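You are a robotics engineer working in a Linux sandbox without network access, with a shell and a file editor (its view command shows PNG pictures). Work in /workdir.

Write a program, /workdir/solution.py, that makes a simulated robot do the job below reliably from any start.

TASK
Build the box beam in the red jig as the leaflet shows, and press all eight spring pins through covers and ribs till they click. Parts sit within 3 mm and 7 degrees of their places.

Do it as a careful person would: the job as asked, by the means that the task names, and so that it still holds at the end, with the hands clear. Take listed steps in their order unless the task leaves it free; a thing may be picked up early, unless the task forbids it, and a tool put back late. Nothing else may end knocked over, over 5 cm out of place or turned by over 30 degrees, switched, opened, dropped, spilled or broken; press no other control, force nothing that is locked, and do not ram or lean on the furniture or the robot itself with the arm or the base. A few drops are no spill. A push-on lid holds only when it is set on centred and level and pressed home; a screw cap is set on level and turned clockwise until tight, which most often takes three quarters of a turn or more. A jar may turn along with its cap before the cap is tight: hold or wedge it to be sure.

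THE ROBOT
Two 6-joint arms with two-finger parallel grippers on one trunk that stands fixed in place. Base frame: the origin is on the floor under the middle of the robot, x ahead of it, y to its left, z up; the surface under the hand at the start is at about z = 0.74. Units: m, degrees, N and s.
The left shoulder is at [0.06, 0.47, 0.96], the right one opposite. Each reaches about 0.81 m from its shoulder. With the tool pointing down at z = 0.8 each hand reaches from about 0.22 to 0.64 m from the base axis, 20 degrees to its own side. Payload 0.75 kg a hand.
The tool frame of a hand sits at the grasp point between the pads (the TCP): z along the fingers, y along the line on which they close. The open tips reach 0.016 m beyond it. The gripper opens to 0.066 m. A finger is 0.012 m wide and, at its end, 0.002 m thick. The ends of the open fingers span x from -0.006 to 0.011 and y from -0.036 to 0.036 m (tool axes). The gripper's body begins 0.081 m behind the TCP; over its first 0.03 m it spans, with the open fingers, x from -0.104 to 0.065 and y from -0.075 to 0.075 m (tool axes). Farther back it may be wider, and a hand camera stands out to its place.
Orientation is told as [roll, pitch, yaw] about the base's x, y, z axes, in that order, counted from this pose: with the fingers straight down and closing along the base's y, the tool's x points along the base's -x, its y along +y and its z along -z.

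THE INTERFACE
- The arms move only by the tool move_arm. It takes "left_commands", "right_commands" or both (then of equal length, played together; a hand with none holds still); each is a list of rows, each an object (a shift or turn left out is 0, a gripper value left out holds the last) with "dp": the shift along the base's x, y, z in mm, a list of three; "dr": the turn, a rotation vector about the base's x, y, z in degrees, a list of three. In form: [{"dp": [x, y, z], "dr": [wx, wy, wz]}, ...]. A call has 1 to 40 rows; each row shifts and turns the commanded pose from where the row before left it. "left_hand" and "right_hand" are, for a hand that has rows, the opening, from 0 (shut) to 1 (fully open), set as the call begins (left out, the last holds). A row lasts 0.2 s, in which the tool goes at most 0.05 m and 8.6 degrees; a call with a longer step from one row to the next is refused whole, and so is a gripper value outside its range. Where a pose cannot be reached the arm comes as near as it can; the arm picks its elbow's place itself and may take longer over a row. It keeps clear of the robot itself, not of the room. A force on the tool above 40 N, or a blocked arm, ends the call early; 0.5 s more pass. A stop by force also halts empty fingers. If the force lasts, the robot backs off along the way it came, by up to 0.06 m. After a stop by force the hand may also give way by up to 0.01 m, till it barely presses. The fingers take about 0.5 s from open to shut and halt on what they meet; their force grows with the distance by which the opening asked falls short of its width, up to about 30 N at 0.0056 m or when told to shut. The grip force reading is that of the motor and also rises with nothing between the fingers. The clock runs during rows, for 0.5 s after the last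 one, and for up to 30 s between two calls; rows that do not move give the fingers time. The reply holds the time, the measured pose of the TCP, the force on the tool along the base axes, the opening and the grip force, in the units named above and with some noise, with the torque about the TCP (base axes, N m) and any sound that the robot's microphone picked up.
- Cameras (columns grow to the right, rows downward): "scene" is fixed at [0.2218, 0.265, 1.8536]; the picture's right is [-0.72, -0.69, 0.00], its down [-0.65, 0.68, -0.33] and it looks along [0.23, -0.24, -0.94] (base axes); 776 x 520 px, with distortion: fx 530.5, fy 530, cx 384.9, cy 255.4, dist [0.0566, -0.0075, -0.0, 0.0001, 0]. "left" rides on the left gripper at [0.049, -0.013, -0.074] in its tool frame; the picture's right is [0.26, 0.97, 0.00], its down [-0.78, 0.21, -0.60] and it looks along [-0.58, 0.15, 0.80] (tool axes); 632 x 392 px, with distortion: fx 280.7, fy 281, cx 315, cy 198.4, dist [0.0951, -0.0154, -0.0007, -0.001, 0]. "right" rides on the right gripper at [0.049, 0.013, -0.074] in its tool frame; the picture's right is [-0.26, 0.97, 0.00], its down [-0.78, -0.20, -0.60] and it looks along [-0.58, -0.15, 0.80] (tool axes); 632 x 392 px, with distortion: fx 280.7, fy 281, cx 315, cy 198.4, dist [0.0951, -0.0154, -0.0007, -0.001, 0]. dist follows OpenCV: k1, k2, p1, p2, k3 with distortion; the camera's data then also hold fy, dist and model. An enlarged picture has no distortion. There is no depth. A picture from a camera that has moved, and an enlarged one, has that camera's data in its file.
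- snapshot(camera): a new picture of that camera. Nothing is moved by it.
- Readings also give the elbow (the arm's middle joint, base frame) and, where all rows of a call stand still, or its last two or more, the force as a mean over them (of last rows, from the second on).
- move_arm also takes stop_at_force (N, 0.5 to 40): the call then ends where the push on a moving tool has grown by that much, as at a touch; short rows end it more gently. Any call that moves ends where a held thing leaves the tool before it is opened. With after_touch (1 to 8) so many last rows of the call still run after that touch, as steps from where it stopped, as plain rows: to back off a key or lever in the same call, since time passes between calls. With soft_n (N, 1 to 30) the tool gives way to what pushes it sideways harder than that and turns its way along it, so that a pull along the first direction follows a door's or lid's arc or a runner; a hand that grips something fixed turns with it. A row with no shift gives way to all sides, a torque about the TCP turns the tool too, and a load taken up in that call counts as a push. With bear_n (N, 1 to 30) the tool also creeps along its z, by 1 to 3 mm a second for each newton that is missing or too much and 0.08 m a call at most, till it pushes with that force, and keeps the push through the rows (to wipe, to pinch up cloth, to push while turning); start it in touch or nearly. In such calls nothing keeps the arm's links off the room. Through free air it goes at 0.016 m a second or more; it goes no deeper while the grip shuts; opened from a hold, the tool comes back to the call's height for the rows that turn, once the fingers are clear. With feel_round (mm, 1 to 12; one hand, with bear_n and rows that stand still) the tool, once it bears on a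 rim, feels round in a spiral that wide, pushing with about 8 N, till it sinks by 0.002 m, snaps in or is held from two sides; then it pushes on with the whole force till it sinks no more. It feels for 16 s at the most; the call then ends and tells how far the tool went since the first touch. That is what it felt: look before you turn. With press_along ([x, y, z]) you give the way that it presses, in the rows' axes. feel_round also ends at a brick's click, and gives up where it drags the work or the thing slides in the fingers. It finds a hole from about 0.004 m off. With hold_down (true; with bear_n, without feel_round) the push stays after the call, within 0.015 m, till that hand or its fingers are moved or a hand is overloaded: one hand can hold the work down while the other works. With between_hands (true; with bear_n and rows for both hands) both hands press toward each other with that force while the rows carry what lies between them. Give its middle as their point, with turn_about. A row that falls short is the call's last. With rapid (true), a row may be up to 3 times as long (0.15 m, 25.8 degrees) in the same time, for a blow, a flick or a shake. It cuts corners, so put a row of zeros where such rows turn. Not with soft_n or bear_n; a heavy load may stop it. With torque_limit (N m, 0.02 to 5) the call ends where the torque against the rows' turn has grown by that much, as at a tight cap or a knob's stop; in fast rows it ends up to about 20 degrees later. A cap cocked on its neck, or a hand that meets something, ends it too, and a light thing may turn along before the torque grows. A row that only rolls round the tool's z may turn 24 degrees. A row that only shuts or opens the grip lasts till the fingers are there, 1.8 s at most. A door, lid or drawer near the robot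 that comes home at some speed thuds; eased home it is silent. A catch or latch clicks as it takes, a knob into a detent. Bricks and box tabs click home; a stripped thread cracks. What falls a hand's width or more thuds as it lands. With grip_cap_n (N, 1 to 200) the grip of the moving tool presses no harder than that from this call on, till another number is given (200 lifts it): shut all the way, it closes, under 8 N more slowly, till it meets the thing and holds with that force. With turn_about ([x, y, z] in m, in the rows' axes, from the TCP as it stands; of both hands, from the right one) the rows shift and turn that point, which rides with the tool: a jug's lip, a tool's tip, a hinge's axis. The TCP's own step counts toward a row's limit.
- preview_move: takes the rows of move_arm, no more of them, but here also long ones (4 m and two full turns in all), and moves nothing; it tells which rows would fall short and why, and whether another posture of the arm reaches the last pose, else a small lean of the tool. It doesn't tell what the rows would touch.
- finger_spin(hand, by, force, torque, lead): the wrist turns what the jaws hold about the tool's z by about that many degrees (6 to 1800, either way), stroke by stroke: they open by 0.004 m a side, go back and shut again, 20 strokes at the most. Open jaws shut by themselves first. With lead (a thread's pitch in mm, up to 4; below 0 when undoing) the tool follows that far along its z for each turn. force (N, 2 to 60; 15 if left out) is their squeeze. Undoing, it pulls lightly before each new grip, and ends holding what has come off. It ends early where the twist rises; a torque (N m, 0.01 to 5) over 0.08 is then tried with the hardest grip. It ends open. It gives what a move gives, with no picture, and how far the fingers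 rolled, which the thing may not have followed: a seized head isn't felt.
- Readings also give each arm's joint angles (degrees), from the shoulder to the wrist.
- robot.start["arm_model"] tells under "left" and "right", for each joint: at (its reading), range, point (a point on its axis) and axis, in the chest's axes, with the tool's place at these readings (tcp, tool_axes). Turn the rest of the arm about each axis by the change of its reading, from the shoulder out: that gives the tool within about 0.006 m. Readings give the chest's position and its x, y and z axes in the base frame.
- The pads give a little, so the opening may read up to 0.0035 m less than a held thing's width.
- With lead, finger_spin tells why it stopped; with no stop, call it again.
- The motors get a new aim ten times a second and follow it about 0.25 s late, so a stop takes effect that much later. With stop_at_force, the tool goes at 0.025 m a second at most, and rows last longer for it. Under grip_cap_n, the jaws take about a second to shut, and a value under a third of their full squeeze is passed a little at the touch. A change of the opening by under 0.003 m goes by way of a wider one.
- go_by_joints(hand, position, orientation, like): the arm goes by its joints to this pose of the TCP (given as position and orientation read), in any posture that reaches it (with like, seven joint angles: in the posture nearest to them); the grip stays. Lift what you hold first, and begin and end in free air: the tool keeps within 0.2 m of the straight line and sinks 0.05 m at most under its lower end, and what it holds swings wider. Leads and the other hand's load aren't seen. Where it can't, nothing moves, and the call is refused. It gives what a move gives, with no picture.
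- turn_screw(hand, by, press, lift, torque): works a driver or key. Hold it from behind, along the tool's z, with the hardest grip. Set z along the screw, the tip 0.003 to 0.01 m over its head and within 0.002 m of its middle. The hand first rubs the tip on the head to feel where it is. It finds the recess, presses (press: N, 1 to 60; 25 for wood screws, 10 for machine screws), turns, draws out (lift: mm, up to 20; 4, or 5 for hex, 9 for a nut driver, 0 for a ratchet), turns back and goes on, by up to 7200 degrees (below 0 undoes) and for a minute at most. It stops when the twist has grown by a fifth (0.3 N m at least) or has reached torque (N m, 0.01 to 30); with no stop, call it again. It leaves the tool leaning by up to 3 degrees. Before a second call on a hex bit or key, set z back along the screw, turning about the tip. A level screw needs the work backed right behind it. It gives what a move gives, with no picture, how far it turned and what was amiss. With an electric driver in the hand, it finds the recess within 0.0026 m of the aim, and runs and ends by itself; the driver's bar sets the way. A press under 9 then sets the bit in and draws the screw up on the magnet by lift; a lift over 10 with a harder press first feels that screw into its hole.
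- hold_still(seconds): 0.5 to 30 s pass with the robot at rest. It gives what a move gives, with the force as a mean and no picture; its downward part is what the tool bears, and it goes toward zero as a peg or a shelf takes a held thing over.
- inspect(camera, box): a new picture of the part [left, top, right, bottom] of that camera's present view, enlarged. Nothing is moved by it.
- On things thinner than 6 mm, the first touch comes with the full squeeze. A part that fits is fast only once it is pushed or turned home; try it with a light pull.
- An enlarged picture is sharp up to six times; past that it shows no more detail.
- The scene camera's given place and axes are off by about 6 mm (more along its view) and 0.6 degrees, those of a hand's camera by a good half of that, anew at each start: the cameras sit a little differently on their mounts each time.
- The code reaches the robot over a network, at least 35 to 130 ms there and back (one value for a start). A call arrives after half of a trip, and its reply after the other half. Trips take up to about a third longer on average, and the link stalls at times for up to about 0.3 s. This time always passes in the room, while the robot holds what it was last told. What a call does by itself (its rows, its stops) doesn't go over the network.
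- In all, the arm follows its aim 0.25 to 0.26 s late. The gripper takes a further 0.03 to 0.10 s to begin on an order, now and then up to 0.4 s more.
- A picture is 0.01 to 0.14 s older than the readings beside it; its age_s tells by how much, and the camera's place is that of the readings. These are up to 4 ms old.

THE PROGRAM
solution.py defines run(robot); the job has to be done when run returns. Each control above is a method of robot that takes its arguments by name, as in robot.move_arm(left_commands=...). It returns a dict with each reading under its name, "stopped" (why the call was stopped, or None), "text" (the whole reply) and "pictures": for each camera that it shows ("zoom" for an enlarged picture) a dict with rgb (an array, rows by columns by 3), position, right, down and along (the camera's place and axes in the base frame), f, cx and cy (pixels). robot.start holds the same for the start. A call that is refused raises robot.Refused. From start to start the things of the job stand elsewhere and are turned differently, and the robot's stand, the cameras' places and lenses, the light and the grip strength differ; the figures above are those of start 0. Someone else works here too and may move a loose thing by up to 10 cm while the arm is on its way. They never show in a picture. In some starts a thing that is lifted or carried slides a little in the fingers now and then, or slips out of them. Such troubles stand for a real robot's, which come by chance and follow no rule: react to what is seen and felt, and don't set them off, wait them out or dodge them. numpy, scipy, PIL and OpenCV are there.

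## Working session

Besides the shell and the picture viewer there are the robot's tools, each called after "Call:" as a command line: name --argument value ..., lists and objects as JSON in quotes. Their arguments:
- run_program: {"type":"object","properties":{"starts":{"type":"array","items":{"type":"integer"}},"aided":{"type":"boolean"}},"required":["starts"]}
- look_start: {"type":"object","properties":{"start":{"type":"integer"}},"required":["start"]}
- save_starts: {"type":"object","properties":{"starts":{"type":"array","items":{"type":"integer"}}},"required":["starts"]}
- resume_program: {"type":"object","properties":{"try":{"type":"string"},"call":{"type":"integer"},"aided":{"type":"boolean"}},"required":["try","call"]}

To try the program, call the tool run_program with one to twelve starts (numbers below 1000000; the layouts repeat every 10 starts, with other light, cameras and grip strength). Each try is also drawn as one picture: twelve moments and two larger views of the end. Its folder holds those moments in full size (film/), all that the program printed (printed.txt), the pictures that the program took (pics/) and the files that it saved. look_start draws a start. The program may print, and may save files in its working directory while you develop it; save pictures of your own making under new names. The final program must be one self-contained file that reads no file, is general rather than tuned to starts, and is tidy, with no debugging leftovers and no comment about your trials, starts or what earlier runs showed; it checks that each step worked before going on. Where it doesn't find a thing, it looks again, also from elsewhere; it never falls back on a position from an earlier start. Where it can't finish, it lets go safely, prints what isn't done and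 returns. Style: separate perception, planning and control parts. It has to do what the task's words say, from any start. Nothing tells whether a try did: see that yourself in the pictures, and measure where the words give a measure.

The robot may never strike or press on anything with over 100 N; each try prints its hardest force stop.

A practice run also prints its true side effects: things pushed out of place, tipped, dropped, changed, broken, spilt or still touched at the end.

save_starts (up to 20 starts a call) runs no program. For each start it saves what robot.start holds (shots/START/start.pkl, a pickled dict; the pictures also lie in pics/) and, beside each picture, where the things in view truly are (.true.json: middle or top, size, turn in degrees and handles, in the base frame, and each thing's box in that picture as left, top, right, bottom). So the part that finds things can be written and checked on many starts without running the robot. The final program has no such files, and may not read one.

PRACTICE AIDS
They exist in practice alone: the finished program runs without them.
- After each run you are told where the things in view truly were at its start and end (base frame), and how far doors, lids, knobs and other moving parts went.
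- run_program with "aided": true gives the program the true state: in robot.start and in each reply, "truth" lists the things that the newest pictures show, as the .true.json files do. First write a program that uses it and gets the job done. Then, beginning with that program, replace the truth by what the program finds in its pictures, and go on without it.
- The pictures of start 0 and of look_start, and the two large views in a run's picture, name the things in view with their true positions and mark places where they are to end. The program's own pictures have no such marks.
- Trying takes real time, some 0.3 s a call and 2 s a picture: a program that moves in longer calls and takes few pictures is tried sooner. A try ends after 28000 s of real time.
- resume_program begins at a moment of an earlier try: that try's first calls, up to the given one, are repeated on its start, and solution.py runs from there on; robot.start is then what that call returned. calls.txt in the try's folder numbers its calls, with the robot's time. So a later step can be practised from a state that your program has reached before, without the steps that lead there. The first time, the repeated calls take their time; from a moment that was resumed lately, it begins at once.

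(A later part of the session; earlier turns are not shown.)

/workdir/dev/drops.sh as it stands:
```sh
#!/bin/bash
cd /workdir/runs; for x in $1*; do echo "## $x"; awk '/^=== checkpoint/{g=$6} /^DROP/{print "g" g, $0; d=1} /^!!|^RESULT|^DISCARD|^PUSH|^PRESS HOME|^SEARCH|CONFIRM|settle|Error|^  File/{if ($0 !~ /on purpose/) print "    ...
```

```bash
cd /workdir && cat src/h_skills.py
```

```text
# ======================================================================================
# CONTROL: handling the parts
# ======================================================================================

FINGERTIPS = np.array([2.5, 0, 16])
CHANNEL_STAGES = (13, 4), (10, 4), (0, 11.5)  # heights to aim at on the way down, each with what it may be missed by
WEB_STAGES = (36, 3.5), (27, 4), (21, 4), (17, 4), (8, 3.5), (0, 10.5)
PIN_PROBES = [np.zeros(3)] + [radius * about_z(first + angle)[:, 0] for radius, first in ((2.2, 0), (3.8, 30))
                              for angle in (0, 180, 60, 240, 120, 300)]


class Hands:
    """Picks parts up, passes them on, sets them down and builds them in. A step that fails raises a Setback."""

    def __init__(self, bench):
        self.bench = bench

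    def visit(self, thing, side, approach, opening):
        """Brings a hand near a part that lies about, for a close look. Gives the arm and how far the part was off."""
        bench, arm, before = self.bench, self.bench.summon(side), thing.at
        lookout = stand_off(arm.model, shifted(thing.at @ approach, 10 * Z), arm.carried(opening), bench.room())
        arm.travel(lookout, bench.room(), opening)
        view = arm.look()
        for stand in bench.of(PIN_STAND):
            if Room([(stand.kind.shape, stand.at)]).clearance(thing.kind.shape, thing.at, 25) < 25:
                bench.recognise(view, stand)
        if not bench.recognise(view, thing):
            bench.refute(thing)
            raise Setback(f"the {thing.kind.name} is not where it was")
        thing.sighted = True
        return arm, gap(before, thing.at)

    def reach_down(self, arm, tool, opening, thing, width=0):
        """Lowers the fingers beside a part of some width. If the table would stop one, they close in on the way."""
        landing = (hand_on_table(opening, arm.side, tool)[1] - tool)[2, 3]
        complaint = f"the fingers don't get down beside the {thing.kind.name}"
        arm.glide(shifted(tool, HOVER * Z), shifted(tool, (landing + 11) * Z), opening=opening)
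        arm.lower(tool, FINGERTIPS, (landing + 4, landing * (landing > 3)), 3 + landing * (landing <= 3), complaint)
        if landing > 3:
            arm.grip(min(width + 7, opening))
            arm.lower(tool, FINGERTIPS, (1,), landing + 3, complaint)

    def pick_up(self, thing, move):
        """Takes a part. Leaves it if a close look shows that the planned grasp won't do."""
        arm, surprise = self.visit(thing, move.side, move.approach, move.opening)
        room = self.bench.room(thing)
        if np.linalg.norm(surprise[3:]) > 30 or not move.still_fits(arm.model, thing.kind, thing.at, room):
            return
        tool, thing.haunts = thing.at @ move.approach, [thing.at]
        self.reach_down(arm, tool, move.opening, thing, move.grasp.width)
        self.close_on(arm, thing, move.grasp, move.twist.any() or not move.grasp.fine)
        arm.glide(shifted(arm.tool, HOVER * Z))
        self.check_hold(arm, arm.look())

    def push(self, thing, push):
        """Slides a part over the table with the shut fingers."""
        known, (arm, surprise) = thing.sighted, self.visit(thing, push.side, push.approach, 40)
        if np.linalg.norm(surprise) > (6 if known else 1):
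            return
        tool, thing.pushes = thing.at @ push.approach, thing.pushes + 1
        self.reach_down(arm, tool, 0, thing)
        arm.glide(shifted(tool, push.way), free=False)
        arm.step_to(shifted(tool, push.way), FINGERTIPS, 0, free=False)
        arm.glide(shifted(arm.tool, HOVER * Z - 4 * unit(push.way)), free=False)
        before, thing.at, thing.state, thing.sighted = thing.at, push.outcome, "loose", False
        self.bench.survey()
        thing.failures = thing.failures + 1 if thing.kind.resemble(before, thing.at) else 0

    def close_on(self, arm, thing, grasp, any_hold=False):
        """Shuts the fingers on a part, which turns and shifts it to lie square between them.

        They shut gently at first on a pin, which a hard pinch in the wrong place would shoot away.
        Any hold may be kept on a part that is hard to get at: it serves to bring the part to a better place.
        """
        opening, in_hand = arm.opening, inverse(arm.tool) @ thing.at
        for force in (5, 9) * (thing.kind is PIN):
            if arm.width > grasp.width + 3:
                arm.grip(0, force)
        sound = thing.kind is not PIN or grasp.width - 1.7 < arm.width < grasp.width + 3
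        if sound:
            arm.grip(0)
        width = arm.width
        if not (sound and grasp.matches(width)):
            if any_hold and arm.holds_something():
                arm.hold(thing, in_hand, Grasp(grasp.tool, grasp.point, width, fine=False))
            else:
                arm.grip(opening)
            raise Setback(f"the fingers shut to {width:.0f} mm on the {thing.kind.name}")
        closing, pinched = in_hand[:3, :3] @ grasp.tool[:3, 1], carry(in_hand, grasp.point)
        square = turn(unit(np.cross(closing, Y)) * angle_between(closing, Y))
        arm.hold(thing, pose(pinched * [1, 0, 1], square) @ shifted(in_hand, -pinched), grasp)

    def check_hold(self, arm, view):
        """Sees how the part sits in the fingers now; tells how far it has slid or swung."""
        thing = arm.load
        spreads = [thing.slip_doubt(arm.tool, *slip) for slip in ((0.6, 0.8, 0.6), (3, 6, 2), (8, 25, 4))]
        screens = [(other.kind.shape, other.at) for other in self.bench.of(None, "set")]
        expected = arm.tool @ thing.in_hand
        fit = likeliest_fit([view], thing.kind, expected, spreads, screens)
        if not (fit.shows(thing.kind, expected) and arm.holds_something()):
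            raise Setback(f"the {thing.kind.name} is not seen in the fingers")
        slide = gap(expected, fit.at)
        thing.at, thing.in_hand = fit.at, inverse(arm.tool) @ fit.at
        return max(np.linalg.norm(slide[:3]), np.linalg.norm(slide[3:]))

    def let_go(self, arm, state):
        """Opens the fingers as far as there is room, and lifts the hand off the part."""
        thing, room = arm.load, self.bench.room()
        thing.at, thing.state, arm.load = arm.tool @ thing.in_hand, state, None
        openings = [min(thing.grasp.width + spare, FULL_OPENING) for spare in SPARES + (4,)]
        tools = [shifted(arm.tool, rise * Z) for rise in (0, 10, 24)]
        roomy = [opening for opening in openings
                 if all(room.clearance(hand_shape(opening, arm.side), tool, 2) > 1.5 for tool in tools)]
        arm.grip((roomy + openings[-1:])[0])
        self.withdraw(arm)

    def withdraw(self, arm):
        above = raised(arm.model, shifted(arm.tool, HOVER * Z), np.zeros((1, 3)), 0)
        arm.glide(above, stand_off(arm.model, above, arm.carried(), self.bench.room(), 25))

    def set_down(self, arm, destination):
        """Puts the held part on the table. Keeps it if it turns out to have slipped far."""
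        thing = arm.load
        arm.travel(shifted(destination @ inverse(thing.in_hand), HOVER * Z), self.bench.room())
        if self.check_hold(arm, arm.look()) > 5:
            return
        tool, point = destination @ inverse(thing.in_hand), thing.kind.middle(thing.in_hand)
        arm.glide(shifted(tool, 22 * Z), shifted(tool, 9 * Z))
        arm.step_to(tool, point, 3)
        arm.step_to(tool, point, -1, free=False)
        self.let_go(arm, "loose")
        thing.at = shifted(destination, (thing.kind.middle(thing.at) - thing.kind.middle(destination)) * [1, 1, 0])
        thing.failures = 0

    def discard(self, arm):
        """Lowers a part onto free table, however it sits in the fingers, and lets it go."""
        tool = dropping_tool(arm.model, self.bench.room(), self.bench.table_edge)
        arm.travel(shifted(tool, 75 * Z), self.bench.room())
        for height in range(66, 0, -7):
            arm.step_to(tool, FINGERTIPS, height, free=False)
            if arm.height(tool, FINGERTIPS) > height + 3.5:
                break
        self.let_go(arm, "lost")

    def back_off(self, arm):
        """After a setback: lifts the hand clear, and sees whether it still holds its part."""
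        if arm.load and not arm.holds_something():
            arm.load.at, arm.load.state, arm.load = arm.tool @ arm.load.in_hand, "lost", None
        arm.glide(raised(arm.model, arm.tool, np.zeros((1, 3)), arm.tool[2, 3] + 45), free=False)
        if arm.load:
            try:
                self.check_hold(arm, arm.look())
            except Setback:
                self.discard(arm)

    def hand_over(self, giver, move):
        """Holds the part out; the other hand looks at it, comes along its fingers and takes it."""
        bench, thing, taker = self.bench, giver.load, self.bench.other(giver)
        giver.travel(move.destination @ inverse(thing.in_hand), bench.room())
        self.check_hold(giver, giver.look())
        tool, opening = thing.at @ move.taker.approach, min(thing.grasp.width + 16, FULL_OPENING)
        taker.travel(shifted(tool, -90 * tool[:3, 2]), bench.room_for(taker), move.taker.opening)
        try:
            taker.glide(shifted(tool, -45 * tool[:3, 2]))
            screens = [(fingers_shape(giver.width), giver.tool)]
            fit = fit_shape([taker.look()], thing.kind.shape, thing.at, doubt(3, 1), screens)
            if fit.support < 0.35:
                raise Setback(f"the {taker.side} hand doesn't see the {thing.kind.name} that is held out")
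            thing.at, tool = fit.at, fit.at @ move.taker.approach
            taker.glide(shifted(tool, -25 * tool[:3, 2]), tool)
            taker.nudge(taker.miss(tool, 16 * Z))
            self.close_on(taker, thing, move.taker.grasp)
            giver.load = None
            giver.grip(opening)
        finally:
            idle = taker if giver.load else giver
            idle.glide(shifted(idle.tool, -90 * idle.tool[:3, 2]))
            bench.park(idle)
        self.check_hold(taker, taker.look())

    def look_across(self, holder, destination):
        """The other hand looks at a part that is held over its place, from a side that the holder's camera lacks.

        Gives the pose to aim at, which makes up for what the holder's camera has got wrong.
        """
        bench, thing, other = self.bench, holder.load, self.bench.other(holder)
        tool = best_view(other.model, thing.kind.middle(thing.at), (240, 300, 380), bench.room_for(other),
                         lambda sight: 5 * (1 - abs(sight @ holder.tool[:3, 1])))
        if tool is None:
            return destination
        other.travel(tool, bench.room_for(other), FULL_OPENING)
        holder.take(other.reply)
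        thing.at = holder.tool @ thing.in_hand
        view = bench.true_up(other.look(), destination)
        close = other.look(view.box_round(thing.kind.shape, thing.at, 3))
        close.camera = view.camera
        bench.park(other)
        slip = thing.slip_doubt(holder.tool, 4, 8, 1.0)
        spread = slip + doubt(0.6, 0.3) + doubt_along(thing.at[:3, 3] - close.camera[:3, 3], 3)
        fit = fit_shape([close], thing.kind.shape, thing.at, spread, [(fingers_shape(holder.width), holder.tool)])
        if not fit.shows(thing.kind):
            return destination
        return destination @ inverse(nudged(thing.at, slip @ np.linalg.solve(spread, gap(thing.at, fit.at)))) @ thing.at

    def aim_at(self, arm, aim, leeway=4.0):
        """Looks at the held part and at the beam; gives a pose in the beam as this arm has to aim at it."""
        view = arm.look()
        if self.check_hold(arm, view) > leeway:
            raise Setback(f"the {arm.load.kind.name} has slid in the fingers")
        return self.bench.seen_place(view, aim)

    def build_in(self, arm, goal, destination):
        """Puts the held part in its place. Keeps it if it turns out to have slipped far."""
        bench, thing = self.bench, arm.load
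        above = shifted(destination @ inverse(thing.in_hand), (goal.rise + 10) * Z)
        arm.travel(stand_off(arm.model, above, arm.carried(), bench.room(), 25), bench.room())
        view, thing.haunts[1:] = arm.look(), [destination]
        if self.check_hold(arm, view) > 5:
            return
        place, aim, arm.sounds = bench.seen_place(view, destination), destination, []
        if thing.kind is BAFFLE or thing.kind is not CHANNEL and thing.failures % 2:
            aim = self.look_across(arm, destination)
        insert = {COVER: self.slip_in, PIN: self.plug_in}.get(thing.kind, self.lower_in)
        insert(arm, goal, place @ inverse(destination) @ aim, aim)
        self.let_go(arm, "perched")
        self.check_set(arm, thing, destination, by_sight=thing.kind is not PIN)

    def lower_in(self, arm, goal, place, aim):
        """Lowers a channel, rib or baffle between its guides, which take it the last bit of the way.

        Ears are kept to the near side of their notches, since an arm that bears on something slides outward.
        """
        thing = arm.load
        near = -1.8 * aim[:3, 0] * (aim[:3, 0] @ arm.model.outward(arm.tool))
        within, stages = (3.0, CHANNEL_STAGES) if thing.kind is CHANNEL else (1.0, WEB_STAGES)
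        arm.line_up(place @ inverse(thing.in_hand), thing.in_hand[:3, 3], goal.rise + 3, within)
        tool, foot = self.aim_at(arm, aim) @ inverse(thing.in_hand), thing.in_hand[:3, 3]
        for height, leeway in stages:
            if arm.height(tool, foot) > height + 1:
                arm.step_to(shifted(tool, near * (height > 15)), foot, height, free=False)
            for force in (5, 8, 11):
                if arm.height(tool, foot) > height + leeway:
                    arm.press(force)
                    self.aim_at(arm, aim)
                    tool = shifted(tool, -arm.miss(tool, foot) * [1, 1, 0])
            if arm.height(tool, foot) > height + leeway:
                raise Setback(f"the {thing.kind.name} is held up, {arm.height(tool, foot):.0f} mm short")

    def slip_in(self, arm, goal, place, aim):
        """A cover has no lead-in. It goes in askew and leans on the farther baffle, then on the far wall.

        That way the shoulder keeps turning one way, and the sagging arm is pushed into the corner, not out of it.
        """
        thing, away = arm.load, aim[:3, 3] - arm.linkage.shoulder
        far_end, far_side = (unit(axis * [1, 1, 0]) * np.sign(axis @ away) for axis in aim[:3, :2].T)

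        def askew(along, across, pitch, roll):
            step = np.r_[along * far_end + across * far_side, np.cross(Z, pitch * far_end + roll * far_side)]
            return nudged(place, step) @ inverse(thing.in_hand)

        arm.line_up(askew(-3, -3, 5, 0), thing.in_hand[:3, 3], goal.rise + 12, 1.5)
        place, foot = self.aim_at(arm, aim), thing.in_hand[:3, 3]
        arm.lower(askew(-3, -3, 5, 0), foot, (34, 29), 2.5, "the cover doesn't get past the first baffle")
        arm.lower(askew(0.8, -3, 5, 0), foot, (25, 19), 2.5, "the cover doesn't get past the second baffle")
        arm.glide(shifted(askew(0, -3, 0, 6), 13 * Z), free=False)
        place, foot = self.aim_at(arm, aim), thing.in_hand[:3, 3]
        arm.lower(askew(0, -3, 0, 6), foot, (9.5, 6), 1.8, "the cover doesn't get past the far wall")
        arm.lower(askew(0, 3.5, 0, 6), foot, (4.5, 2.5), 3.5, "the cover doesn't get down on the ribs")

    def plug_in(self, arm, goal, place, aim):
        """Probes for the hole with the pin's tip, then presses the pin in."""
        thing, surface = arm.load, goal.rise
        for offset in PIN_PROBES[:7 + 6 * (thing.failures > 1)]:
            arm.line_up(shifted(place, offset) @ inverse(thing.in_hand), thing.in_hand[:3, 3], goal.rise + 4, 0.8)
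            place = self.aim_at(arm, aim)
            probe, tip = shifted(place, offset) @ inverse(thing.in_hand), thing.in_hand[:3, 3]
            arm.step_to(probe, tip, goal.rise + 1)
            arm.step_to(probe, tip, goal.rise - 3, free=False)
            arm.press(4)
            surface = max(surface, arm.height(probe, tip))
            if arm.height(probe, tip) < surface - 2.7:
                self.aim_at(arm, aim)
                break
        else:
            raise Setback("the pin doesn't find its hole")
        try:
            self.press_in(arm, probe, tip, (8, 11, 14, 17))
        except Setback:
            if not self.may_have_locked(arm, place):
                raise

    def may_have_locked(self, arm, place):
        """Whether the held pin may be so deep in its hole that lifting it would pull the beam apart."""
        try:
            self.check_hold(arm, arm.look())
        except Setback:
            return True
        return "snap" in arm.sounds or sunk(arm.load.at, place)

    def press_in(self, arm, home, point, forces):
        """Bears down on a pin ever harder, till it snaps or a point of the tool has passed its home place."""
        begin = arm.miss(home, point)
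        try:
            for force in forces:
                if "snap" in arm.sounds or arm.height(home, point) < -2:
                    break
                if np.linalg.norm((arm.miss(home, point) - begin)[:2]) > 2 + force / 5:
                    raise Setback("the pin slides aside")
                arm.press(force)
        finally:
            arm.press(0)

    def press_home(self, thing, destination):
        """Pinches the plunger of a pin that stands in its hole, and bears down on its collar."""
        bench = self.bench
        move = pressing_move([arm.model for arm in bench.arms], destination, bench.room(thing))
        if move is None:
            raise Setback("no hand gets at the standing pin")
        arm, standing = bench.summon(move.side), thing.at[2, 3] - destination[2, 3]
        above = shifted(destination @ move.approach, (standing + 10) * Z)
        arm.travel(stand_off(arm.model, above, arm.carried(move.opening), bench.room(), 25), bench.room(), move.opening)
        home = bench.seen_place(arm.look(), destination) @ move.approach
        point = carry(inverse(move.approach), move.grasp.point)
        arm.line_up(home, point, standing + 10, 1.2)
        arm.lower(home, point, (standing + 5, standing + 1.5), 3, "the fingers don't get down beside the plunger")
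        arm.sounds = []
        arm.grip(0)
        try:
            self.press_in(arm, home, point, (8, 11, 14, 17, 20, 24))
        finally:
            arm.grip(move.opening)
        self.withdraw(arm)
        self.check_set(arm, thing, destination)

    def check_set(self, arm, thing, destination, by_sight=True):
        """Looks from two sides, or three if in doubt, whether a part that was let go sits in its place.

        A pin that has snapped is home. A silent one that only looks home is pressed once more before it counts.
        """
        bench, kind = self.bench, thing.kind
        if kind is PIN and "snap" in arm.sounds:
            thing.at, thing.state = destination, "set"
            return
        views, spreads = [bench.true_up(arm.look(), destination)], [doubt(0.6, 0.8), doubt(3, 5), doubt(8, 15)]
        for _ in range(2):
            view = bench.look_at(kind.middle(destination), 45, views)
            views += [bench.true_up(view, destination)] if view else []
            fit = likeliest_fit(views, kind, destination, spreads, bench.shapes(thing))
            if fit.shows(kind) and kind.agree(fit.at, destination):
                break
        if not fit.shows(kind):
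            thing.state = "lost"
            raise Setback(f"the {kind.name} is not seen in its place")
        if not (by_sight and kind.agree(fit.at, destination)):
            thing.at = fit.at
            raise Setback(f"the {kind.name} isn't home")
        thing.at, thing.state = fit.at if kind is CHANNEL else destination, "set"
```

```bash
cd /workdir && cat src/c2_survey.py && cat dev/t3.py dev/t2.py dev/tail.py
```

```text
def top_view(views, low, high, grain):
    """Pictures from one viewpoint, joined into one that looks straight down on a patch of the table."""
    eye = views[0].camera[:3, 3]
    size = np.ceil((np.asarray(high) - low) / grain).astype(int)
    picture = {"f": (eye[2] - TABLE) / grain, "cx": (eye[0] - low[0]) / grain, "cy": (high[1] - eye[1]) / grain,
               "rgb": np.zeros((size[1], size[0], 3), np.uint8)}
    top = View(picture, pose(eye, np.diag([1.0, -1.0, -1.0])))
    top.seen = np.zeros(size[::-1], bool)
    for view in views:
        warp = view.lens() @ view.camera[:3, :3].T @ top.camera[:3, :3] @ np.linalg.inv(top.lens())
        inside = np.pad(np.ones(view.size[::-1] - 6, np.uint8), 3)
        part, inside = (cv2.warpPerspective(image, warp, size, flags=way | cv2.WARP_INVERSE_MAP)
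                        for image, way in ((view.rgb, cv2.INTER_CUBIC), (inside, cv2.INTER_NEAREST)))
        top.rgb[inside > 0] = part[inside > 0]
        top.seen |= inside > 0
    return top


def from_above(view, place, reach):
    """A hand's picture as a top view of the table round a place, without the fingers."""
    top = top_view([view], place[:2] - reach, place[:2] + reach, 0.8)
    top.screens = view.screens
    top.seen &= cv2.dilate(silhouette(top, *view.screens[0]), np.ones((15, 15))) == 0
    return top


def colour_masks(view):
    """Where the picture has each of the things' colours, once the table's colour is taken as grey."""
    rgb = cv2.GaussianBlur(view.rgb, (0, 0), 1.0).astype(np.float32)
    samples = rgb[::8, ::8][view.seen[::8, ::8]]
    dull = samples[(np.ptp(samples, axis=1) < 0.3 * samples.max(1)) & (samples.max(1) > 60)]
    table = np.median(dull if len(dull) > 50 else samples, axis=0)
    balanced = rgb * np.sqrt(table.mean() / table).astype(np.float32)
    hue, saturation, value = cv2.split(cv2.cvtColor(balanced, cv2.COLOR_RGB2HSV))
    value /= table.mean()
    masks = {
        "red": ((hue < 12) | (hue > 345)) & (saturation > 0.45) & (value > 0.5),
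        "orange": (hue > 13) & (hue < 36) & (saturation > 0.5) & (value > 0.3),
        "gold": (hue > 38) & (hue < 70) & (saturation > np.where(value > 1.4, 0.08, 0.22)) & (value > 0.3),
        "blue": (hue > 200) & (hue < 235) & (saturation > 0.33) & (value > 0.4),
        "white": (saturation < 0.2) & (value > 1.3),
    }
    small = cv2.resize((value * 80).clip(0, 255).astype(np.uint8), None, fx=0.06, fy=0.06)
    ground = cv2.resize(cv2.medianBlur(small, 21), view.size) / np.float32(80)
    marked = (np.abs(value - ground) > 0.2) & (saturation < 0.3)
    masks["plain"] = cv2.morphologyEx(marked.astype(np.uint8), cv2.MORPH_CLOSE, np.ones((9, 9))) > 0
    masks["dark"] = (value < 0.82 * ground) & (saturation < 0.4)
    return {name: mask & view.seen for name, mask in masks.items()}


def silhouette(view, shape, at, size=None, origin=0, shrink=1):
    image = np.zeros(view.size[::-1] if size is None else size[::-1], np.uint8)
    for solid in shape.solids:
        corners = (view.project(carry(at, solid)) - origin) / shrink
        cv2.fillConvexPoly(image, cv2.convexHull(np.rint(8 * corners).clip(-1e6, 1e6).astype(np.int32)), 1, shift=3)
    return image


def outline_matches(view, mask, kind, pixel, reach, rests):
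    """Resting poses near a pixel whose silhouettes cover the mask best, as (overlap, pose), the best first."""
    place = view.on_level(pixel, TABLE + 8) - 8 * Z
    scale = view.f / np.linalg.norm(place - view.camera[:3, 3])
    radius = max(np.linalg.norm(carry(rest, kind.shape.corners()), axis=1).max() for rest in rests) * scale * 1.3
    shrink = max(1.0, radius / 50)
    half, spare = int(radius / shrink) + 4, int(reach * scale / shrink) + 1
    origin = view.project(place) - half * shrink
    warp = np.c_[shrink * np.eye(2), origin - spare * shrink]
    patch = cv2.warpAffine(mask.astype(np.uint8), warp, (2 * (half + spare),) * 2,
                           flags=cv2.INTER_NEAREST | cv2.WARP_INVERSE_MAP).astype(np.float32)
    matches = []
    for rest in rests:
        upright = len(kind.twins) > 1 and abs(rest[2, 2]) > 0.99
        for yaw in range(0, 180 if upright else 360, 6 if radius > 100 * scale else 12):
            at = level_pose(place, yaw) @ rest
            inside = silhouette(view, kind.shape, at, (2 * half, 2 * half), origin, shrink).astype(np.float32)
            rim = cv2.dilate(inside, np.ones((7, 7))) - inside
            _, overlap, _, best = cv2.minMaxLoc(cv2.matchTemplate(patch, inside - 0.7 * rim, cv2.TM_CCORR))
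            moved = view.on_level(view.project(place) + (np.array(best) - spare) * shrink, TABLE)
            matches.append((overlap / max(inside.sum(), 1), shifted(at, moved - place)))
    return sorted(matches, key=lambda match: -match[0])


def ground_under(points, things):
    """The height of the table, or of what stands on it, at these points. Each thing is a (shape, pose)."""
    ground = np.full(len(points), TABLE)
    for shape, at in things:
        outline = carry(at, shape.corners())[:, :2]
        over = ((points[:, :2] > outline.min(0)) & (points[:, :2] < outline.max(0))).all(1)
        if over.any():
            ground[over] = np.maximum(ground[over], shape.heights(at, points[over, :2]))
    return ground


def buried(kind, at, things):
    """How deep a thing in this pose would stick in the table or in the things on it; its very rim doesn't count."""
    ridges = kind.shape.ridges()
    inner = np.maximum(np.ptp(ridges, axis=0) / 2 - 2.5, 0)
    points = carry(at, ridges.clip(kind.centre - inner, kind.centre + inner))
    ground = ground_under(points, [(shape, there) for shape, there in things if shape is not RACK.shape])
    return (ground - carry(at, ridges)[:, 2]).max()


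def lay_pin(eye, at, things):
    """A pin seen in this pose from the eye, as it would lie on the table and on the jig or the beam under it."""
    along = np.array([0, 4, 9, PIN_SHOULDER, 18, 24, 30, 35.4, PIN_COLLAR, PIN_LENGTH]) - 25
    radii = np.array([0.7, 2.1, 2.1, 6, 6, 6, 6, 7, 7, 3.5])
    middle, heading = carry(at, 25 * Z), unit(at[:3, 2] * [1, 1, 0])
    slopes = np.radians(np.arange(-30, 31, 1.5))[:, None]
    for _ in range(2):
        ground = ground_under(middle + along[:, None] * heading, things)
        ground = np.where(ground > ground.min() + 13, ground.min(), ground)
        heights = (ground + radii * np.cos(slopes) - along * np.sin(slopes)).max(1)
        middle = middle + (eye - middle) * (heights.min() - middle[2]) / (eye[2] - middle[2])
    axis = heading * np.cos(slopes[heights.argmin()]) + Z * np.sin(slopes[heights.argmin()])
    level = np.cross(Z, heading)
    return pose(middle - 25 * axis, np.c_[np.cross(level, axis), level, axis])


def resting_doubt(kind, at, shift, yaw):
    """Doubt about a thing on the table. A pin may lean on something, so its height and slope are less sure."""
    if kind is not PIN:
        return doubt((shift, shift, 1.0), (0.5, 0.5, yaw))
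    leaning = abs(PIN.middle(at)[2] - TABLE - 6.3) > 1.2
    return doubt((shift, shift, 1 + 2 * leaning), (2 + 6 * leaning, 2 + 6 * leaning, yaw), lever=-22 * at[:3, 2])


def resting_guesses(view, mask, kind, pixel, reach, rests, most):
    """Some distinct ones of the resting poses whose silhouettes match, as (overlap, pose)."""
    guesses = []
    for overlap, guess in outline_matches(view, mask, kind, pixel, reach, rests):
        if overlap < 0.2 or len(guesses) >= most:
            break
        if all(np.linalg.norm(gap(guess, other)[3:]) > 25 for _, other in guesses):
            guesses.append((overlap, guess))
            if kind is PIN:
                guesses.append((overlap, guess @ pose((0, 0, 51), turn(180 * X))))
    return guesses


def likeliest_blob(view, mask, kind, rests):
    """The mask's patch most like the thing in size: its pixels, middle and radius (mm); None if all are small."""
    middle = view.on_level(view.size / 2, TABLE)
    area = silhouette(view, kind.shape, pose(middle) @ rests[0]).sum()
    _, labels, stats, centres = cv2.connectedComponentsWithStats(mask.astype(np.uint8))
    sizes = stats[1:, cv2.CC_STAT_AREA] / area
    if not (sizes > 0.15).any():
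        return None
    blob = 1 + np.argmin(np.where(sizes > 0.15, np.abs(np.log(sizes)), np.inf))
    radius = stats[blob, 2:4].max() * np.linalg.norm(middle - view.camera[:3, 3]) / view.f / 2
    return labels == blob, centres[blob], min(radius, 150)


def colour_guesses(view, mask, kind):
    blob = likeliest_blob(view, mask, kind, kind.rests)
    return [guess for _, guess in resting_guesses(view, mask, kind, *blob[1:], kind.rests, 8)] if blob else []


def best_resting_fit(view, mask, kind, pixel, reach, rests, screens):
    """The best fit of a thing that rests near a pixel, trying the poses whose silhouettes match; None if none does."""
    fits = []
    for overlap, guess in resting_guesses(view, mask, kind, pixel, reach, rests, 2 + 2 * (len(rests) > 1)):
        guess = lay_pin(view.camera[:3, 3], guess, screens) if kind is PIN else guess
        part = view.round_about(kind.shape, guess, 25)
        fits.append(fit_shape([part], kind.shape, guess, resting_doubt(kind, guess, 4, 7), screens, 3))
        fits[-1].merit += 0.25 * overlap
    return max(fits, key=lambda fit: fit.merit, default=None)


def resting_fit(view, kind, guess, screens):
    """The fit of a thing that rests about as in this pose. A pin or a rib may have been seen the wrong way round."""
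    guesses = kind.flips(guess) if kind is RIB else [guess]
    if kind is PIN:
        guesses.append(lay_pin(view.camera[:3, 3], guess @ pose((0, 0, 51), turn(180 * X)), screens))
    fits = [fit_shape([view], kind.shape, guess, resting_doubt(kind, guess, 4, 7), screens) for guess in guesses]
    return max(fits, key=lambda fit: fit.merit + 0.04 * (kind is RIB and fit is fits[0]))


def leaning_fit(view, kind, guess, screens):
    """The fit of a thing that is seen about as in this pose, but may lean on others or lie on top of them."""
    sight = unit(view.camera[:3, 3] - kind.middle(guess))
    rise = 0
    while rise < 90 and (depth := buried(kind, shifted(guess, rise * sight), screens)) > 1.5:
        rise += min(depth, 5)
    leaning = doubt(4, 14, lever=guess[:3, 3] - kind.middle(guess)) + doubt_along(sight, 4 + 0.3 * rise)
    part = view.round_about(kind.shape, guess, 60)
    fits = [fit_shape([part], kind.shape, shifted(guess, share * rise * sight), spread, screens)
            for share, spread in ((0.6, leaning), (1, resting_doubt(kind, guess, 6, 7)))]
    for fit in fits:
        fit.merit -= np.clip(buried(kind, fit.at, screens) - 3, 0, 6) / 40
    return max(fits, key=lambda fit: fit.merit)


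def find_resting(view, mask, kind, rests=None, screens=()):
    """All things of a kind that rest on the table where the mask shows their colour, as fits, the best first."""
    rests, mask, fits = rests or kind.rests, mask.copy(), []
    for _ in range(3 * kind.count + 8):
        blob = likeliest_blob(view, mask, kind, rests)
        if blob is None:
            break
        spent, fit = blob[0], best_resting_fit(view, mask, kind, *blob[1:], rests, screens)
        if fit and fit.support > 0.3:
            fits.append(fit)
            covered = cv2.dilate(silhouette(view, kind.shape, fit.at), np.ones((7, 7))) > 0
            spent = covered if (covered & spent).sum() > 0.04 * covered.sum() else spent
        mask &= ~spent
    fits.sort(key=lambda fit: -fit.merit)
    return [fit for k, fit in enumerate(fits) if not any(kind.overlap(fit.at, other.at) for other in fits[:k])]


def find_leaflet(view, masks):
    _, labels, stats, _ = cv2.connectedComponentsWithStats(masks["white"].astype(np.uint8))
    for blob in 1 + np.argsort(-stats[1:, cv2.CC_STAT_AREA])[:3]:
        places = view.on_level(np.argwhere(labels == blob)[::5, ::-1], TABLE)
        foot = places[places[:, 0] < places[:, 0].min() + 70]
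        if np.ptp(foot[:, 1]) > 300 and foot[:, 0].min() > 500:
            guess = pose((foot[:, 0].min() + 10, (foot[:, 1].min() + foot[:, 1].max()) / 2, TABLE))
            return fit_shape([view], LEAFLET.shape, guess, doubt((12, 15, 1), (0.5, 2, 5))).at
    return None


def find_table_edge(view):
    """The x of the table's near edge in a top view: the farthest line that runs along most of the picture."""
    across = cv2.dilate(np.abs(view.slopes()[0]).max(2), np.ones((1, 13), np.uint8))
    rows = view.size[1]
    strength = np.percentile(across[rows // 5:-rows // 5], 30, axis=0)
    places = view.on_level(np.c_[np.arange(view.size[0]), np.full(view.size[0], rows / 2)], TABLE)[:, 0]
    return max(places[(strength > 0.9) & (places < 380)], default=290.0)
# deliberate drops, to test the recovery (use after tail.py, t2.py)
SETBACKS_PER_GOAL=8
CH=dict(goal=-1,plan=None,rng=None,todo=0)
DROPS={CHANNEL:0.5,RIB:1,BAFFLE:1,COVER:1,PIN:0.8}
_fill=Job.fill
def fill(s,goal):
    if CH['rng'] is None: CH['rng']=np.random.default_rng(int(os.getcwd().split('start')[-1])+int(os.getcwd().split('/')[-1][:3]))
    r=CH['rng']; CH['kind']=goal.kind
    CH['plan']=(r.choice(['lift','travel','lineup'],p=[0.1,0.7,0.2]),r.uniform(0.3,1.0)) if r.random()<DROPS[goal.kind] else None
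    return _fill(s,goal)
Job.fill=fill
_send2=Arm.send
def send(s,commands,*a,**k):
    names=[f.name for f in traceback.extract_stack(limit=9)]
    phase=None
    if s.load and CH['plan'] and s.load.kind is CH['kind'] and 'sweep' in names and 'back_off' not in names:
        phase='lift' if 'pick_up' in names else 'lineup' if 'line_up' in names else 'travel' if 'travel' in names and 'build_in' in names and 'look_across' not in names else None
    if phase and phase==CH['plan'][0]:
        n=max(1,int(len(commands)*CH['plan'][1])); CH['plan']=None
        _send2(s,commands[:n],*a,**k)
        print('DROP %s %s at %s'%(s.load.kind.name,phase,f1(s.load.kind.middle(s.tool@s.load.in_hand))))
        _send2(s,[s.command]*4,min(s.width+14,66)); _send2(s,[shifted(s.command,25*Z)]); _send2(s,[s.command]*2,0)
        s.command,s.aim,s.astray=s.read,s.q,True
        raise Setback('dropped on purpose')
    return _send2(s,commands,*a,**k)
Arm.send=send
_settle=Thing.settle
def settle(s,at):
    _settle(s,at); print('   [%d] settle %s %s %s up %s%s'%(SPY[0].n,s.kind.name,s.state,f1(s.kind.middle(at)),f1(at[2,:3]),true_off(s.kind,at)))
Thing.settle=settle
_fl=Bench.find_leaning
def fl(s,view,thing,place,reach):
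    P(open('lean.pkl','ab')).dump((SPY[0].n,(cv2.imencode('.jpg',view.rgb,[1,97])[1],view.f,view.middle,view.camera,view.screens),s.things,s.things.index(thing),place,reach,SPY[0].truth))
    return _fl(s,view,thing,place,reach)
Bench.find_leaning=fl
trace(Bench,'confirm',lambda s,r,th,v:'   [%d] CONFIRM %s %s'%(SPY[0].n,th.kind.name,r))
SETBACKS_PER_GOAL=7; KEEP[0]=True
def run(robot):
    SPY[0]=spy=Spy(robot); t0=time.time()
    try:
        job,k0=resumed(robot) or (None,0)
        if job is None:
            job=Job(spy); job.bench.take_stock(); print(' '.join('%s%s%s'%(t.kind.name[:3],t.kind.middle(t.at).round().astype(int),'LOST' if t.state=='lost' else '') for t in job.bench.things)); checkpoint(job,0)
        QUIET[0]=False
        for k in range(k0,18):
            if not job.fill(GOALS[k]): break
            checkpoint(job,k+1)
        job.leave()
        print('RESULT',18-len(job.open_goals()),'calls',spy.n,'real %.0f'%(time.time()-t0))
    except Exception: traceback.print_exc(file=sys.stdout)
    finally: print('\n'*3000)
# ---------------- development only ----------------
import pickle,time,traceback,sys,os,io
np.set_printoptions(precision=2,suppress=True,linewidth=170)
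class Spy:
    def __init__(s,robot,n=0): s._r=robot; s.n=n; s.start=robot.start; s.Refused=robot.Refused; s.last=robot.start; s.truth=None
    def __getattr__(s,name):
        f=getattr(s._r,name)
        def call(**k):
            r=f(**k); s.n+=1; s.last=r if 'time' in r else s.last
            if r.get('truth'): s.truth=r['truth']
            extra=[l for l in r['text'].splitlines() if 'stops so far' not in l and any(w in l.lower() for w in ('heard','sound','click','thud','stop','short','felt','sank'))]
            if extra: print('   [%d] %s: %s'%(s.n,name,' / '.join(extra)[:400]))
            return r
        return call
G=globals(); SPY=[None]; QUIET=[True]; KEEP=[False]; VIEWS=[]
NAMED={k:v for k,v in G.items() if isinstance(v,(Kind,type))}
NAMED.update({k+'.shape':v.shape for k,v in list(NAMED.items()) if isinstance(v,Kind)}); NAMED.update({'goal%d'%i:g for i,g in enumerate(GOALS)})
IDS={id(v):k for k,v in NAMED.items()}
class P(pickle.Pickler):
    def persistent_id(s,o): return 'robot' if o is SPY[0] else IDS.get(id(o))
class U(pickle.Unpickler):
    def persistent_load(s,k): return SPY[0] if k=='robot' else NAMED[k]
def checkpoint(job,k):
    for a in job.bench.arms: a.reply={x:v for x,v in a.reply.items() if x!='pictures'}
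    P(open('ck_%d.pkl'%SPY[0].n,'wb')).dump((job,k)); print('=== checkpoint call %d (goal %s) t=%.0f cpu=%.0f'%(SPY[0].n,k,SPY[0].last['time'],time.process_time()))
def overlay(view,items,scale=1,img=None):
    im=cv2.resize(view.rgb[:,:,::-1],None,fx=scale,fy=scale,interpolation=cv2.INTER_CUBIC).copy() if img is None else img
    for shape,at,*rest in items:
        t=Trace(view,shape,at,rest[0] if rest else (),count=2000)
        if not len(t.points): continue
        px,n,_=t.linearise(at); off,st=t.match(px,n,1.5)
        for p,o,s in zip(px,off,st):
            c=(0,255,0) if s>0.3 and abs(o)<1.3 else (0,0,255)
            q=((p+0.5)*scale-0.5).round().astype(int); im[q[1],q[0]]=c
            if scale>1: im[q[1]:q[1]+2,q[0]:q[0]+2]=c
    return im
_fit=fit_shape; _lik=likeliest_fit; IM={}; HOLD=[]
def f1(v): return '['+' '.join('%.1f'%x for x in v)+']'
def draw(view,shape,at,screens):
    n=SPY[0].n
    if view.size[0]<800:
        IM[n]=overlay(view,[(shape,at,screens)],2,IM.get(n)); cv2.imwrite('v%03d.jpg'%n,IM[n],[1,80])
        for m in [m for m in IM if m!=n]: del IM[m]
def keep(who,name,views,shape,guess,spread,screens,at):
    if KEEP[0]: P(open('fits.pkl','ab')).dump((SPY[0].n,who,name,[(cv2.imencode('.jpg',v.rgb,[1,97])[1],v.f,v.middle,v.camera,v.screens) for v in views],shape,guess,spread,screens,at))
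def true_off(kind,at):
    T=[1000*np.array(t['centre']) for t in (SPY[0].truth or []) if kind.name in t['name'] and 'centre' in t]
    if not T: return ''
    d=min((kind.middle(at)-t for t in T),key=np.linalg.norm)
    return ' TRUE'+f1(d) if np.linalg.norm(d)<40 else ''
def likeliest_fit(views,kind,guess,spreads,screens=()):
    HOLD.clear(); fit=_lik(views,kind,guess,spreads,screens); who=sys._getframe(1).f_code.co_name
    print('   [%d] %s #%d %s d %s%s'%(SPY[0].n,who.replace('check_',''),HOLD.index(fit),' '.join('%.2f/%.2f'%(f.support,f.firmness) for f in HOLD),f1(gap(guess,fit.at)),true_off(kind,fit.at)))
    draw(views[-1],kind.shape,fit.at,screens); keep(who,kind.name,views,kind.shape,guess,spreads,screens,fit.at)
    return fit
def fit_shape(views,shape,guess,spread,screens=(),tries=6):
    fit=_fit(views,shape,guess,spread,screens,tries); who=sys._getframe(1).f_code.co_name
    if who=='<genexpr>' or who=='<listcomp>': who=sys._getframe(2).f_code.co_name
    if who=='likeliest_fit': HOLD.append(fit)
    elif not QUIET[0] and who not in('best_resting_fit','leaning_fit'):
        name=IDS.get(id(shape),'beam').split('.')[0]
        print('   [%d] %s %.2f/%.2f n%d d %s%s'%(SPY[0].n,who,fit.support,fit.firmness,fit.points,f1(gap(guess,fit.at)),true_off(G[name],fit.at) if name in G else ''))
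        draw(views[0],shape,fit.at,screens); keep(who,name,views,shape,guess,spread,screens,fit.at)
    return fit
def trace(cls,name,say):
    f=getattr(cls,name)
    def g(s,*a,**k):
        r=f(s,*a,**k)
        if not QUIET[0]: print(say(s,r,*a,**k))
        return r
    setattr(cls,name,g)
def before(cls,name,say):
    f=getattr(cls,name)
    def g(s,*a,**k):
        print(say(s,*a,**k)); return f(s,*a,**k)
    setattr(cls,name,g)
def tilt(t): return 't%.0f%s'%(angle_between(t[:3,2],-Z),'H' if t[2,0]>0 else 'L')
trace(Arm,'step_to',lambda s,r,goal,point,height,free=True,**k:'   [%d] step h%.0f %s rot %.1f'%(SPY[0].n,height,f1(-s.miss(goal,point)),np.linalg.norm(gap(goal,s.tool)[3:])))
trace(Arm,'glide',lambda s,r,*t,**k:'   [%d] glide %s'%(SPY[0].n,f1(gap(t[-1],s.tool))))
trace(Arm,'grip',lambda s,r,o,*a:'   [%d] grip %s -> %.1f force %.1f'%(SPY[0].n,o,s.width,s.reading('grasp_force')))
before(Hands,'pick_up',lambda s,th,m:'PICK %s %s by %s %s o%s w%s sk%s cost %.1f final %s'%(th.kind.name,th.kind.middle(th.at).round(),m.side,tilt(th.at@m.approach),m.opening,m.grasp.width,m.twist,m.cost,m.final))
before(Hands,'set_down',lambda s,a,d:'SET DOWN %s %s'%(d[:3,3].round(),tilt(d@inverse(a.load.in_hand))))
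before(Hands,'hand_over',lambda s,a,m:'HAND OVER %s %s %s'%(m.destination[:3,3].round(),tilt(m.destination@inverse(a.load.in_hand)),tilt(m.destination@m.taker.approach)))
before(Hands,'build_in',lambda s,a,g,d:'BUILD IN %s %s by %s %s bend %.0f'%(g.kind.name,g.in_channel[:3,3],a.side,tilt(d@inverse(a.load.in_hand)),a.model.joints(d@inverse(a.load.in_hand))[2]-a.linkage.crook))
_send=Arm.send
def send(s,commands,*a,**k):
    q0,aim0,c0=s.q.copy(),s.aim.copy(),s.command.copy()
    try: return _send(s,commands,*a,**k)
    finally:
        pickle.dump(dict(n=SPY[0].n,side=s.side,who=sys._getframe(1).f_code.co_name,q0=q0,aim0=aim0,c0=c0,commands=np.array(commands),c1=s.command,aim=s.aim,q=s.q,payload=s.payload,astray=s.astray,free=sys._getframe(1).f_locals.get('free',True),
                         F=s.reading('ft_force'),M=s.reading('moment'),terms=s.slack.terms.copy(),raw=s.reading('joint angles')),open('moves.pkl','ab')) if KEEP[0] else 0
Arm.send=send
def resumed(robot):
    """resume_program: the checkpoint is named in /workdir/dev/resume.txt"""
    if robot.start['time']<1: return None
    path=open('/workdir/dev/resume.txt').read().strip(); SPY[0].n=int(path.split('_')[-1][:-4])
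    return U(open(path,'rb')).load()
trace(Bench,'survey',lambda s,r:'SURVEY '+' '.join('%s%s%s'%(t.kind.name[:3],t.kind.middle(t.at).round().astype(int),'LOST' if t.state=='lost' else '') for t in s.things if t.state in('loose','lost')))
trace(Arm,'press',lambda s,r,f:'   [%d] press %d at %s F %s w %.1f'%(SPY[0].n,f,f1(s.tool[:3,3]),f1(s.reading('ft_force')),s.width))
before(Hands,'push',lambda s,th,p:'PUSH %s %s by %s %s way %s'%(th.kind.name,th.kind.middle(th.at).round(),p.side,tilt(th.at@p.approach),p.way.round()))
before(Hands,'discard',lambda s,a:'DISCARD %s'%a.load.kind.name)
before(Hands,'press_home',lambda s,th,d:'PRESS HOME %s'%f1(gap(d,th.at)))
trace(Bench,'look_at',lambda s,r,t,*a:'   [%d] look_at %s %s'%(SPY[0].n,t.round(),'none' if r is None else 'from %s'%(r.camera[:3,3]-t).round()))
_search=Bench.search
def search(s):
    if s.of(None,'lost'): print('SEARCH',[t.kind.name for t in s.of(None,'lost')])
    return _search(s)
Bench.search=search
_setback=Setback.__init__
def sb(s,*a): print('!! [%d] %s'%(SPY[0].n,str(a[0])[:150])); _setback(s,*a)
Setback.__init__=sb
trace(Bench,'find_leaning',lambda s,r,v,th,*a:'   [%d] LEANING %s %s %s %s %s'%(SPY[0].n,th.kind.name,r,th.state,f1(th.kind.middle(th.at)),f1(th.at[2,:3])))
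```

```bash
cd /workdir && bash dev/drops.sh 046 | head -120; ls runs/046_start80 | grep -v '^v' | head -30; cat dev/part.sh dev/ck.py dev/vis.py dev/mont.py
```

```text
## 046_start80
 SEARCH ['rib']
 PUSH pin [636. -222. 746.] by right t22H way [-2. -39. 0.]
 PUSH pin [638. -225. 746.] by right t22H way [-1. -39. 0.]
 SEARCH ['rib']
 PUSH pin [636. 46. 746.] by left t43H way [26. 53. 0.]
 SEARCH ['rib']
g0) DROP channel lineup at [558.4 122.7 817.1]
 SEARCH ['rib']
 [170] settle channel perched [554.8 123.0 786.2] up [-0.0 -0.0 -1.0] TRUE[0.8 2.0 6.2]
 PUSH channel [555. 123. 786.] by left t12H way [14. 7. 0.]
 !! [171] the left arm's move ended early: stopped in row 5 (left hand): the held thing left the tool
 SEARCH ['rib']
 PUSH channel [555. 123. 786.] by left t12H way [-7. -15. 0.]
 SEARCH ['rib']
 [209] settle channel perched [554.4 123.0 785.8] up [0.0 0.0 -1.0] TRUE[0.4 2.0 5.8]
 PUSH channel [554. 123. 786.] by left t12L way [0. -16. 0.]
 [211] settle channel perched [556.2 120.8 780.5] up [-0.0 0.0 1.0] TRUE[2.2 -0.2 0.5]
g1) DROP rib travel at [442.4 542.8 858.3]
 SEARCH ['rib']
g2) DROP rib lineup at [557.2 205.2 834.2]
 SEARCH ['rib']
 [315] settle rib perched [557.9 204.3 771.0] up [0.0 -0.0 1.0] TRUE[2.9 -0.7 -0.0]
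 [317] settle rib perched [558.3 204.3 770.8] up [0.0 0.0 1.0] TRUE[3.3 -0.7 -0.2]
 [317] CONFIRM rib True
g3) DROP rib travel at [489.7 483.1 873.2]
 SEARCH ['rib']
 [404] settle rib loose [415.3 665.6 747.3] up [-1.0 -0.0 0.0] TRUE[2.3 -0.4 -1.7]
g4) DROP rib travel at [415.1 241.0 879.3]
g5) DROP baffle travel at [553.2 242.0 873.5]
 SEARCH ['baffle']
 !! [601] the baffle is held up, 14 mm short
 !! [637] the baffle is not seen in its place
 !! [679] the baffle has slid in the fingers
 !! [730] the baffle is held up, 11 mm short
 !! [776] the baffle is held up, 12 mm short
 !! [814] the baffle is held up, 13 mm short
 !! [868] the baffle is held up, 13 mm short
 !! [912] the baffle is held up, 12 mm short
 DISCARD baffle
 RESULT 5 calls 923 real 1387
## 046_start82
 PUSH pin [584. -353. 747.] by right t0L way [4. -59. 0.]
 PUSH pin [585. -353. 746.] by right t0H way [7. -59. 0.]
g1) DROP rib travel at [394.0 208.9 860.7]
g2) DROP rib travel at [494.9 58.8 871.8]
 SEARCH ['rib']
 !! [230] the rib has slid in the fingers
 !! [251] the rib has slid in the fingers
 !! [268] the rib has slid in the fingers
 !! [295] the rib has slid in the fingers
 !! [316] the rib has slid in the fingers
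 !! [333] the rib has slid in the fingers
 !! [363] the rib has slid in the fingers
 !! [381] the rib has slid in the fingers
 DISCARD rib
 RESULT 2 calls 394 real 504
## 046_start85
 !! [50] the pin is not where it was
g1) DROP rib travel at [403.4 188.9 883.2]
g2) DROP rib lineup at [513.1 152.6 827.9]
 SEARCH ['rib']
 [188] settle rib perched [512.4 150.0 770.5] up [0.1 -0.0 1.0] TRUE[7.4 -5.0 -0.5]
 [190] settle rib perched [512.8 149.3 770.3] up [0.1 -0.0 1.0] TRUE[7.8 -5.7 -0.7]
 [190] CONFIRM rib True
 !! [221] the rib is held up, 14 mm short
g3) DROP rib travel at [498.0 24.6 862.4]
 SEARCH ['rib']
 !! [311] the fingers shut to 56 mm on the rib
 !! [341] the left arm's move ended early: stopped in row 4 (left hand): the arm was blocked
 !! [343] the rib is not seen in the fingers
 DISCARD rib
 SEARCH ['rib']
 !! [411] the fingers shut to 55 mm on the rib
 !! [442] the rib has slid in the fingers
 !! [474] the rib is held up, 38 mm short
 !! [500] the rib is held up, 37 mm short
 !! [516] the rib is held up, 38 mm short
 !! [547] the rib is held up, 37 mm short
 DISCARD rib
 RESULT 3 calls 561 real 723
## 046_start87
 PUSH pin [783. -428. 746.] by right t49L way [-13. 23. 0.]
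g1) DROP rib travel at [495.7 -37.8 855.2]
 !! [141] the fingers shut to 11 mm on the rib
 !! [223] the left arm's move ended early: stopped in row 7 (left hand): the held thing left the tool
g2) DROP rib travel at [539.5 6.3 908.9]
 SEARCH ['rib']
 !! [315] the fingers shut to 59 mm on the rib
 !! [316] the left arm's move ended early: stopped in row 7 (left hand): the held thing left the tool
 SEARCH ['rib']
 !! [428] the rib has slid in the fingers
 !! [456] the rib has slid in the fingers
 !! [484] the rib has slid in the fingers
 !! [515] the rib is not seen in the fingers
 !! [517] the rib is not seen in the fingers
 DISCARD rib
 SEARCH ['rib', 'rib']
 [567] settle rib perched [403.9 329.1 763.2] up [-0.1 -1.0 0.2] TRUE[3.9 2.1 -3.8]
 [571] settle rib perched [404.4 326.3 764.9] up [-0.1 -1.0 0.2] TRUE[4.4 -0.7 -2.1]
 [571] CONFIRM rib True
 !! [602] the rib has slid in the fingers
 DISCARD rib
 RESULT 2 calls 619 real 893
calls.txt
ck_233.pkl
ck_285.pkl
ck_349.pkl
ck_401.pkl
ck_509.pkl
ck_72.pkl
film
film.png
fits.pkl
lean.pkl
moves.pkl
pics
printed.txt
solution.py
#!/bin/bash
# part.sh run from to : log lines between two call numbers
awk -v a=$2 -v b=$3 '{ if (match($0,/\[[0-9]+\] /) && RSTART<6) n=substr($0,RSTART+1,RLENGTH-3)+0; if (n>=a && n<=b && NF) print }' /workdir/runs/$1/printed.txt | sed 's/  */ /g; s/\[ /[/g; s/-0\.0/0/g; s/ 0\.0/ 0/g' | cut -c1-${4:-170}
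from vis import *
exec(open('/workdir/dev/tail.py').read())
SPY[0]=object()
def ck(path): return U(open('/workdir/runs/'+path,'rb')).load()[0]
def fits(run):
    f=open('/workdir/runs/%s/fits.pkl'%run,'rb'); out=[]
    while True:
        try: n,who,name,vs,shape,guess,spread,screens,at=U(f).load()
        except EOFError: return out
        views=[]
        for png,fo,mid,cam,scr in vs:
            v=View(dict(f=fo,cx=mid[0],cy=mid[1],rgb=cv2.imdecode(png,1)),cam); v.screens=scr; views.append(v)
        out.append(dict(n=n,who=who,name=name,view=v,views=views,shape=shape,guess=guess,spread=spread,screens=screens,at=at))
import sys,pickle,time,glob
sys.path[:0]=['/workdir/dev']
exec(''.join(open(p).read() for p in sorted(glob.glob('/workdir/src/*.py'))))
from mont import montage
np.set_printoptions(precision=2,suppress=True,linewidth=170)
def overlay(view,items,scale=1,img=None):
    im=cv2.resize(view.rgb[:,:,::-1],None,fx=scale,fy=scale,interpolation=cv2.INTER_CUBIC).copy() if img is None else img
    for shape,at,*rest in items:
        t=Trace(view,shape,at,rest[0] if rest else (),count=2000)
        if not len(t.points): continue
        px,n,_=t.linearise(at); off,st=t.match(px,n,1.5)
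        for p,o,s in zip(px,off,st):
            c=(0,255,0) if s>0.3 and abs(o)<1.3 else (0,0,255)
            q=((p+0.5)*scale-0.5).round().astype(int); im[q[1],q[0]]=c
            if scale>1: im[q[1]:q[1]+2,q[0]:q[0]+2]=c
    return im
def load(run,zoom=True):
    L=pickle.load(open(f'/workdir/runs/{run}/log.pkl','rb'))
    return [l for l in L if l[0]=='pic' and (not zoom or 'dist' not in l[3])]
import sys,cv2,numpy as np,os
def montage(ims,cols,out='/tmp/m.png',size=None,labels=None):
    size=size or (ims[0].shape[1],ims[0].shape[0])
    ims=[cv2.resize(i,size,interpolation=cv2.INTER_AREA) if (i.shape[1],i.shape[0])!=size else i.copy() for i in ims]
    if labels:
        for i,l in zip(ims,labels): cv2.putText(i,str(l),(4,14),0,0.45,(0,255,255),1,cv2.LINE_AA)
    while len(ims)%cols: ims.append(np.zeros_like(ims[0]))
    cv2.imwrite(out,np.vstack([np.hstack(ims[i:i+cols]) for i in range(0,len(ims),cols)]))
if __name__=='__main__':
    cols=int(sys.argv[1]); out=sys.argv[2]; fs=sys.argv[3:]
    montage([cv2.imread(f) for f in fs],cols,out,labels=[os.path.basename(f) for f in fs])
```

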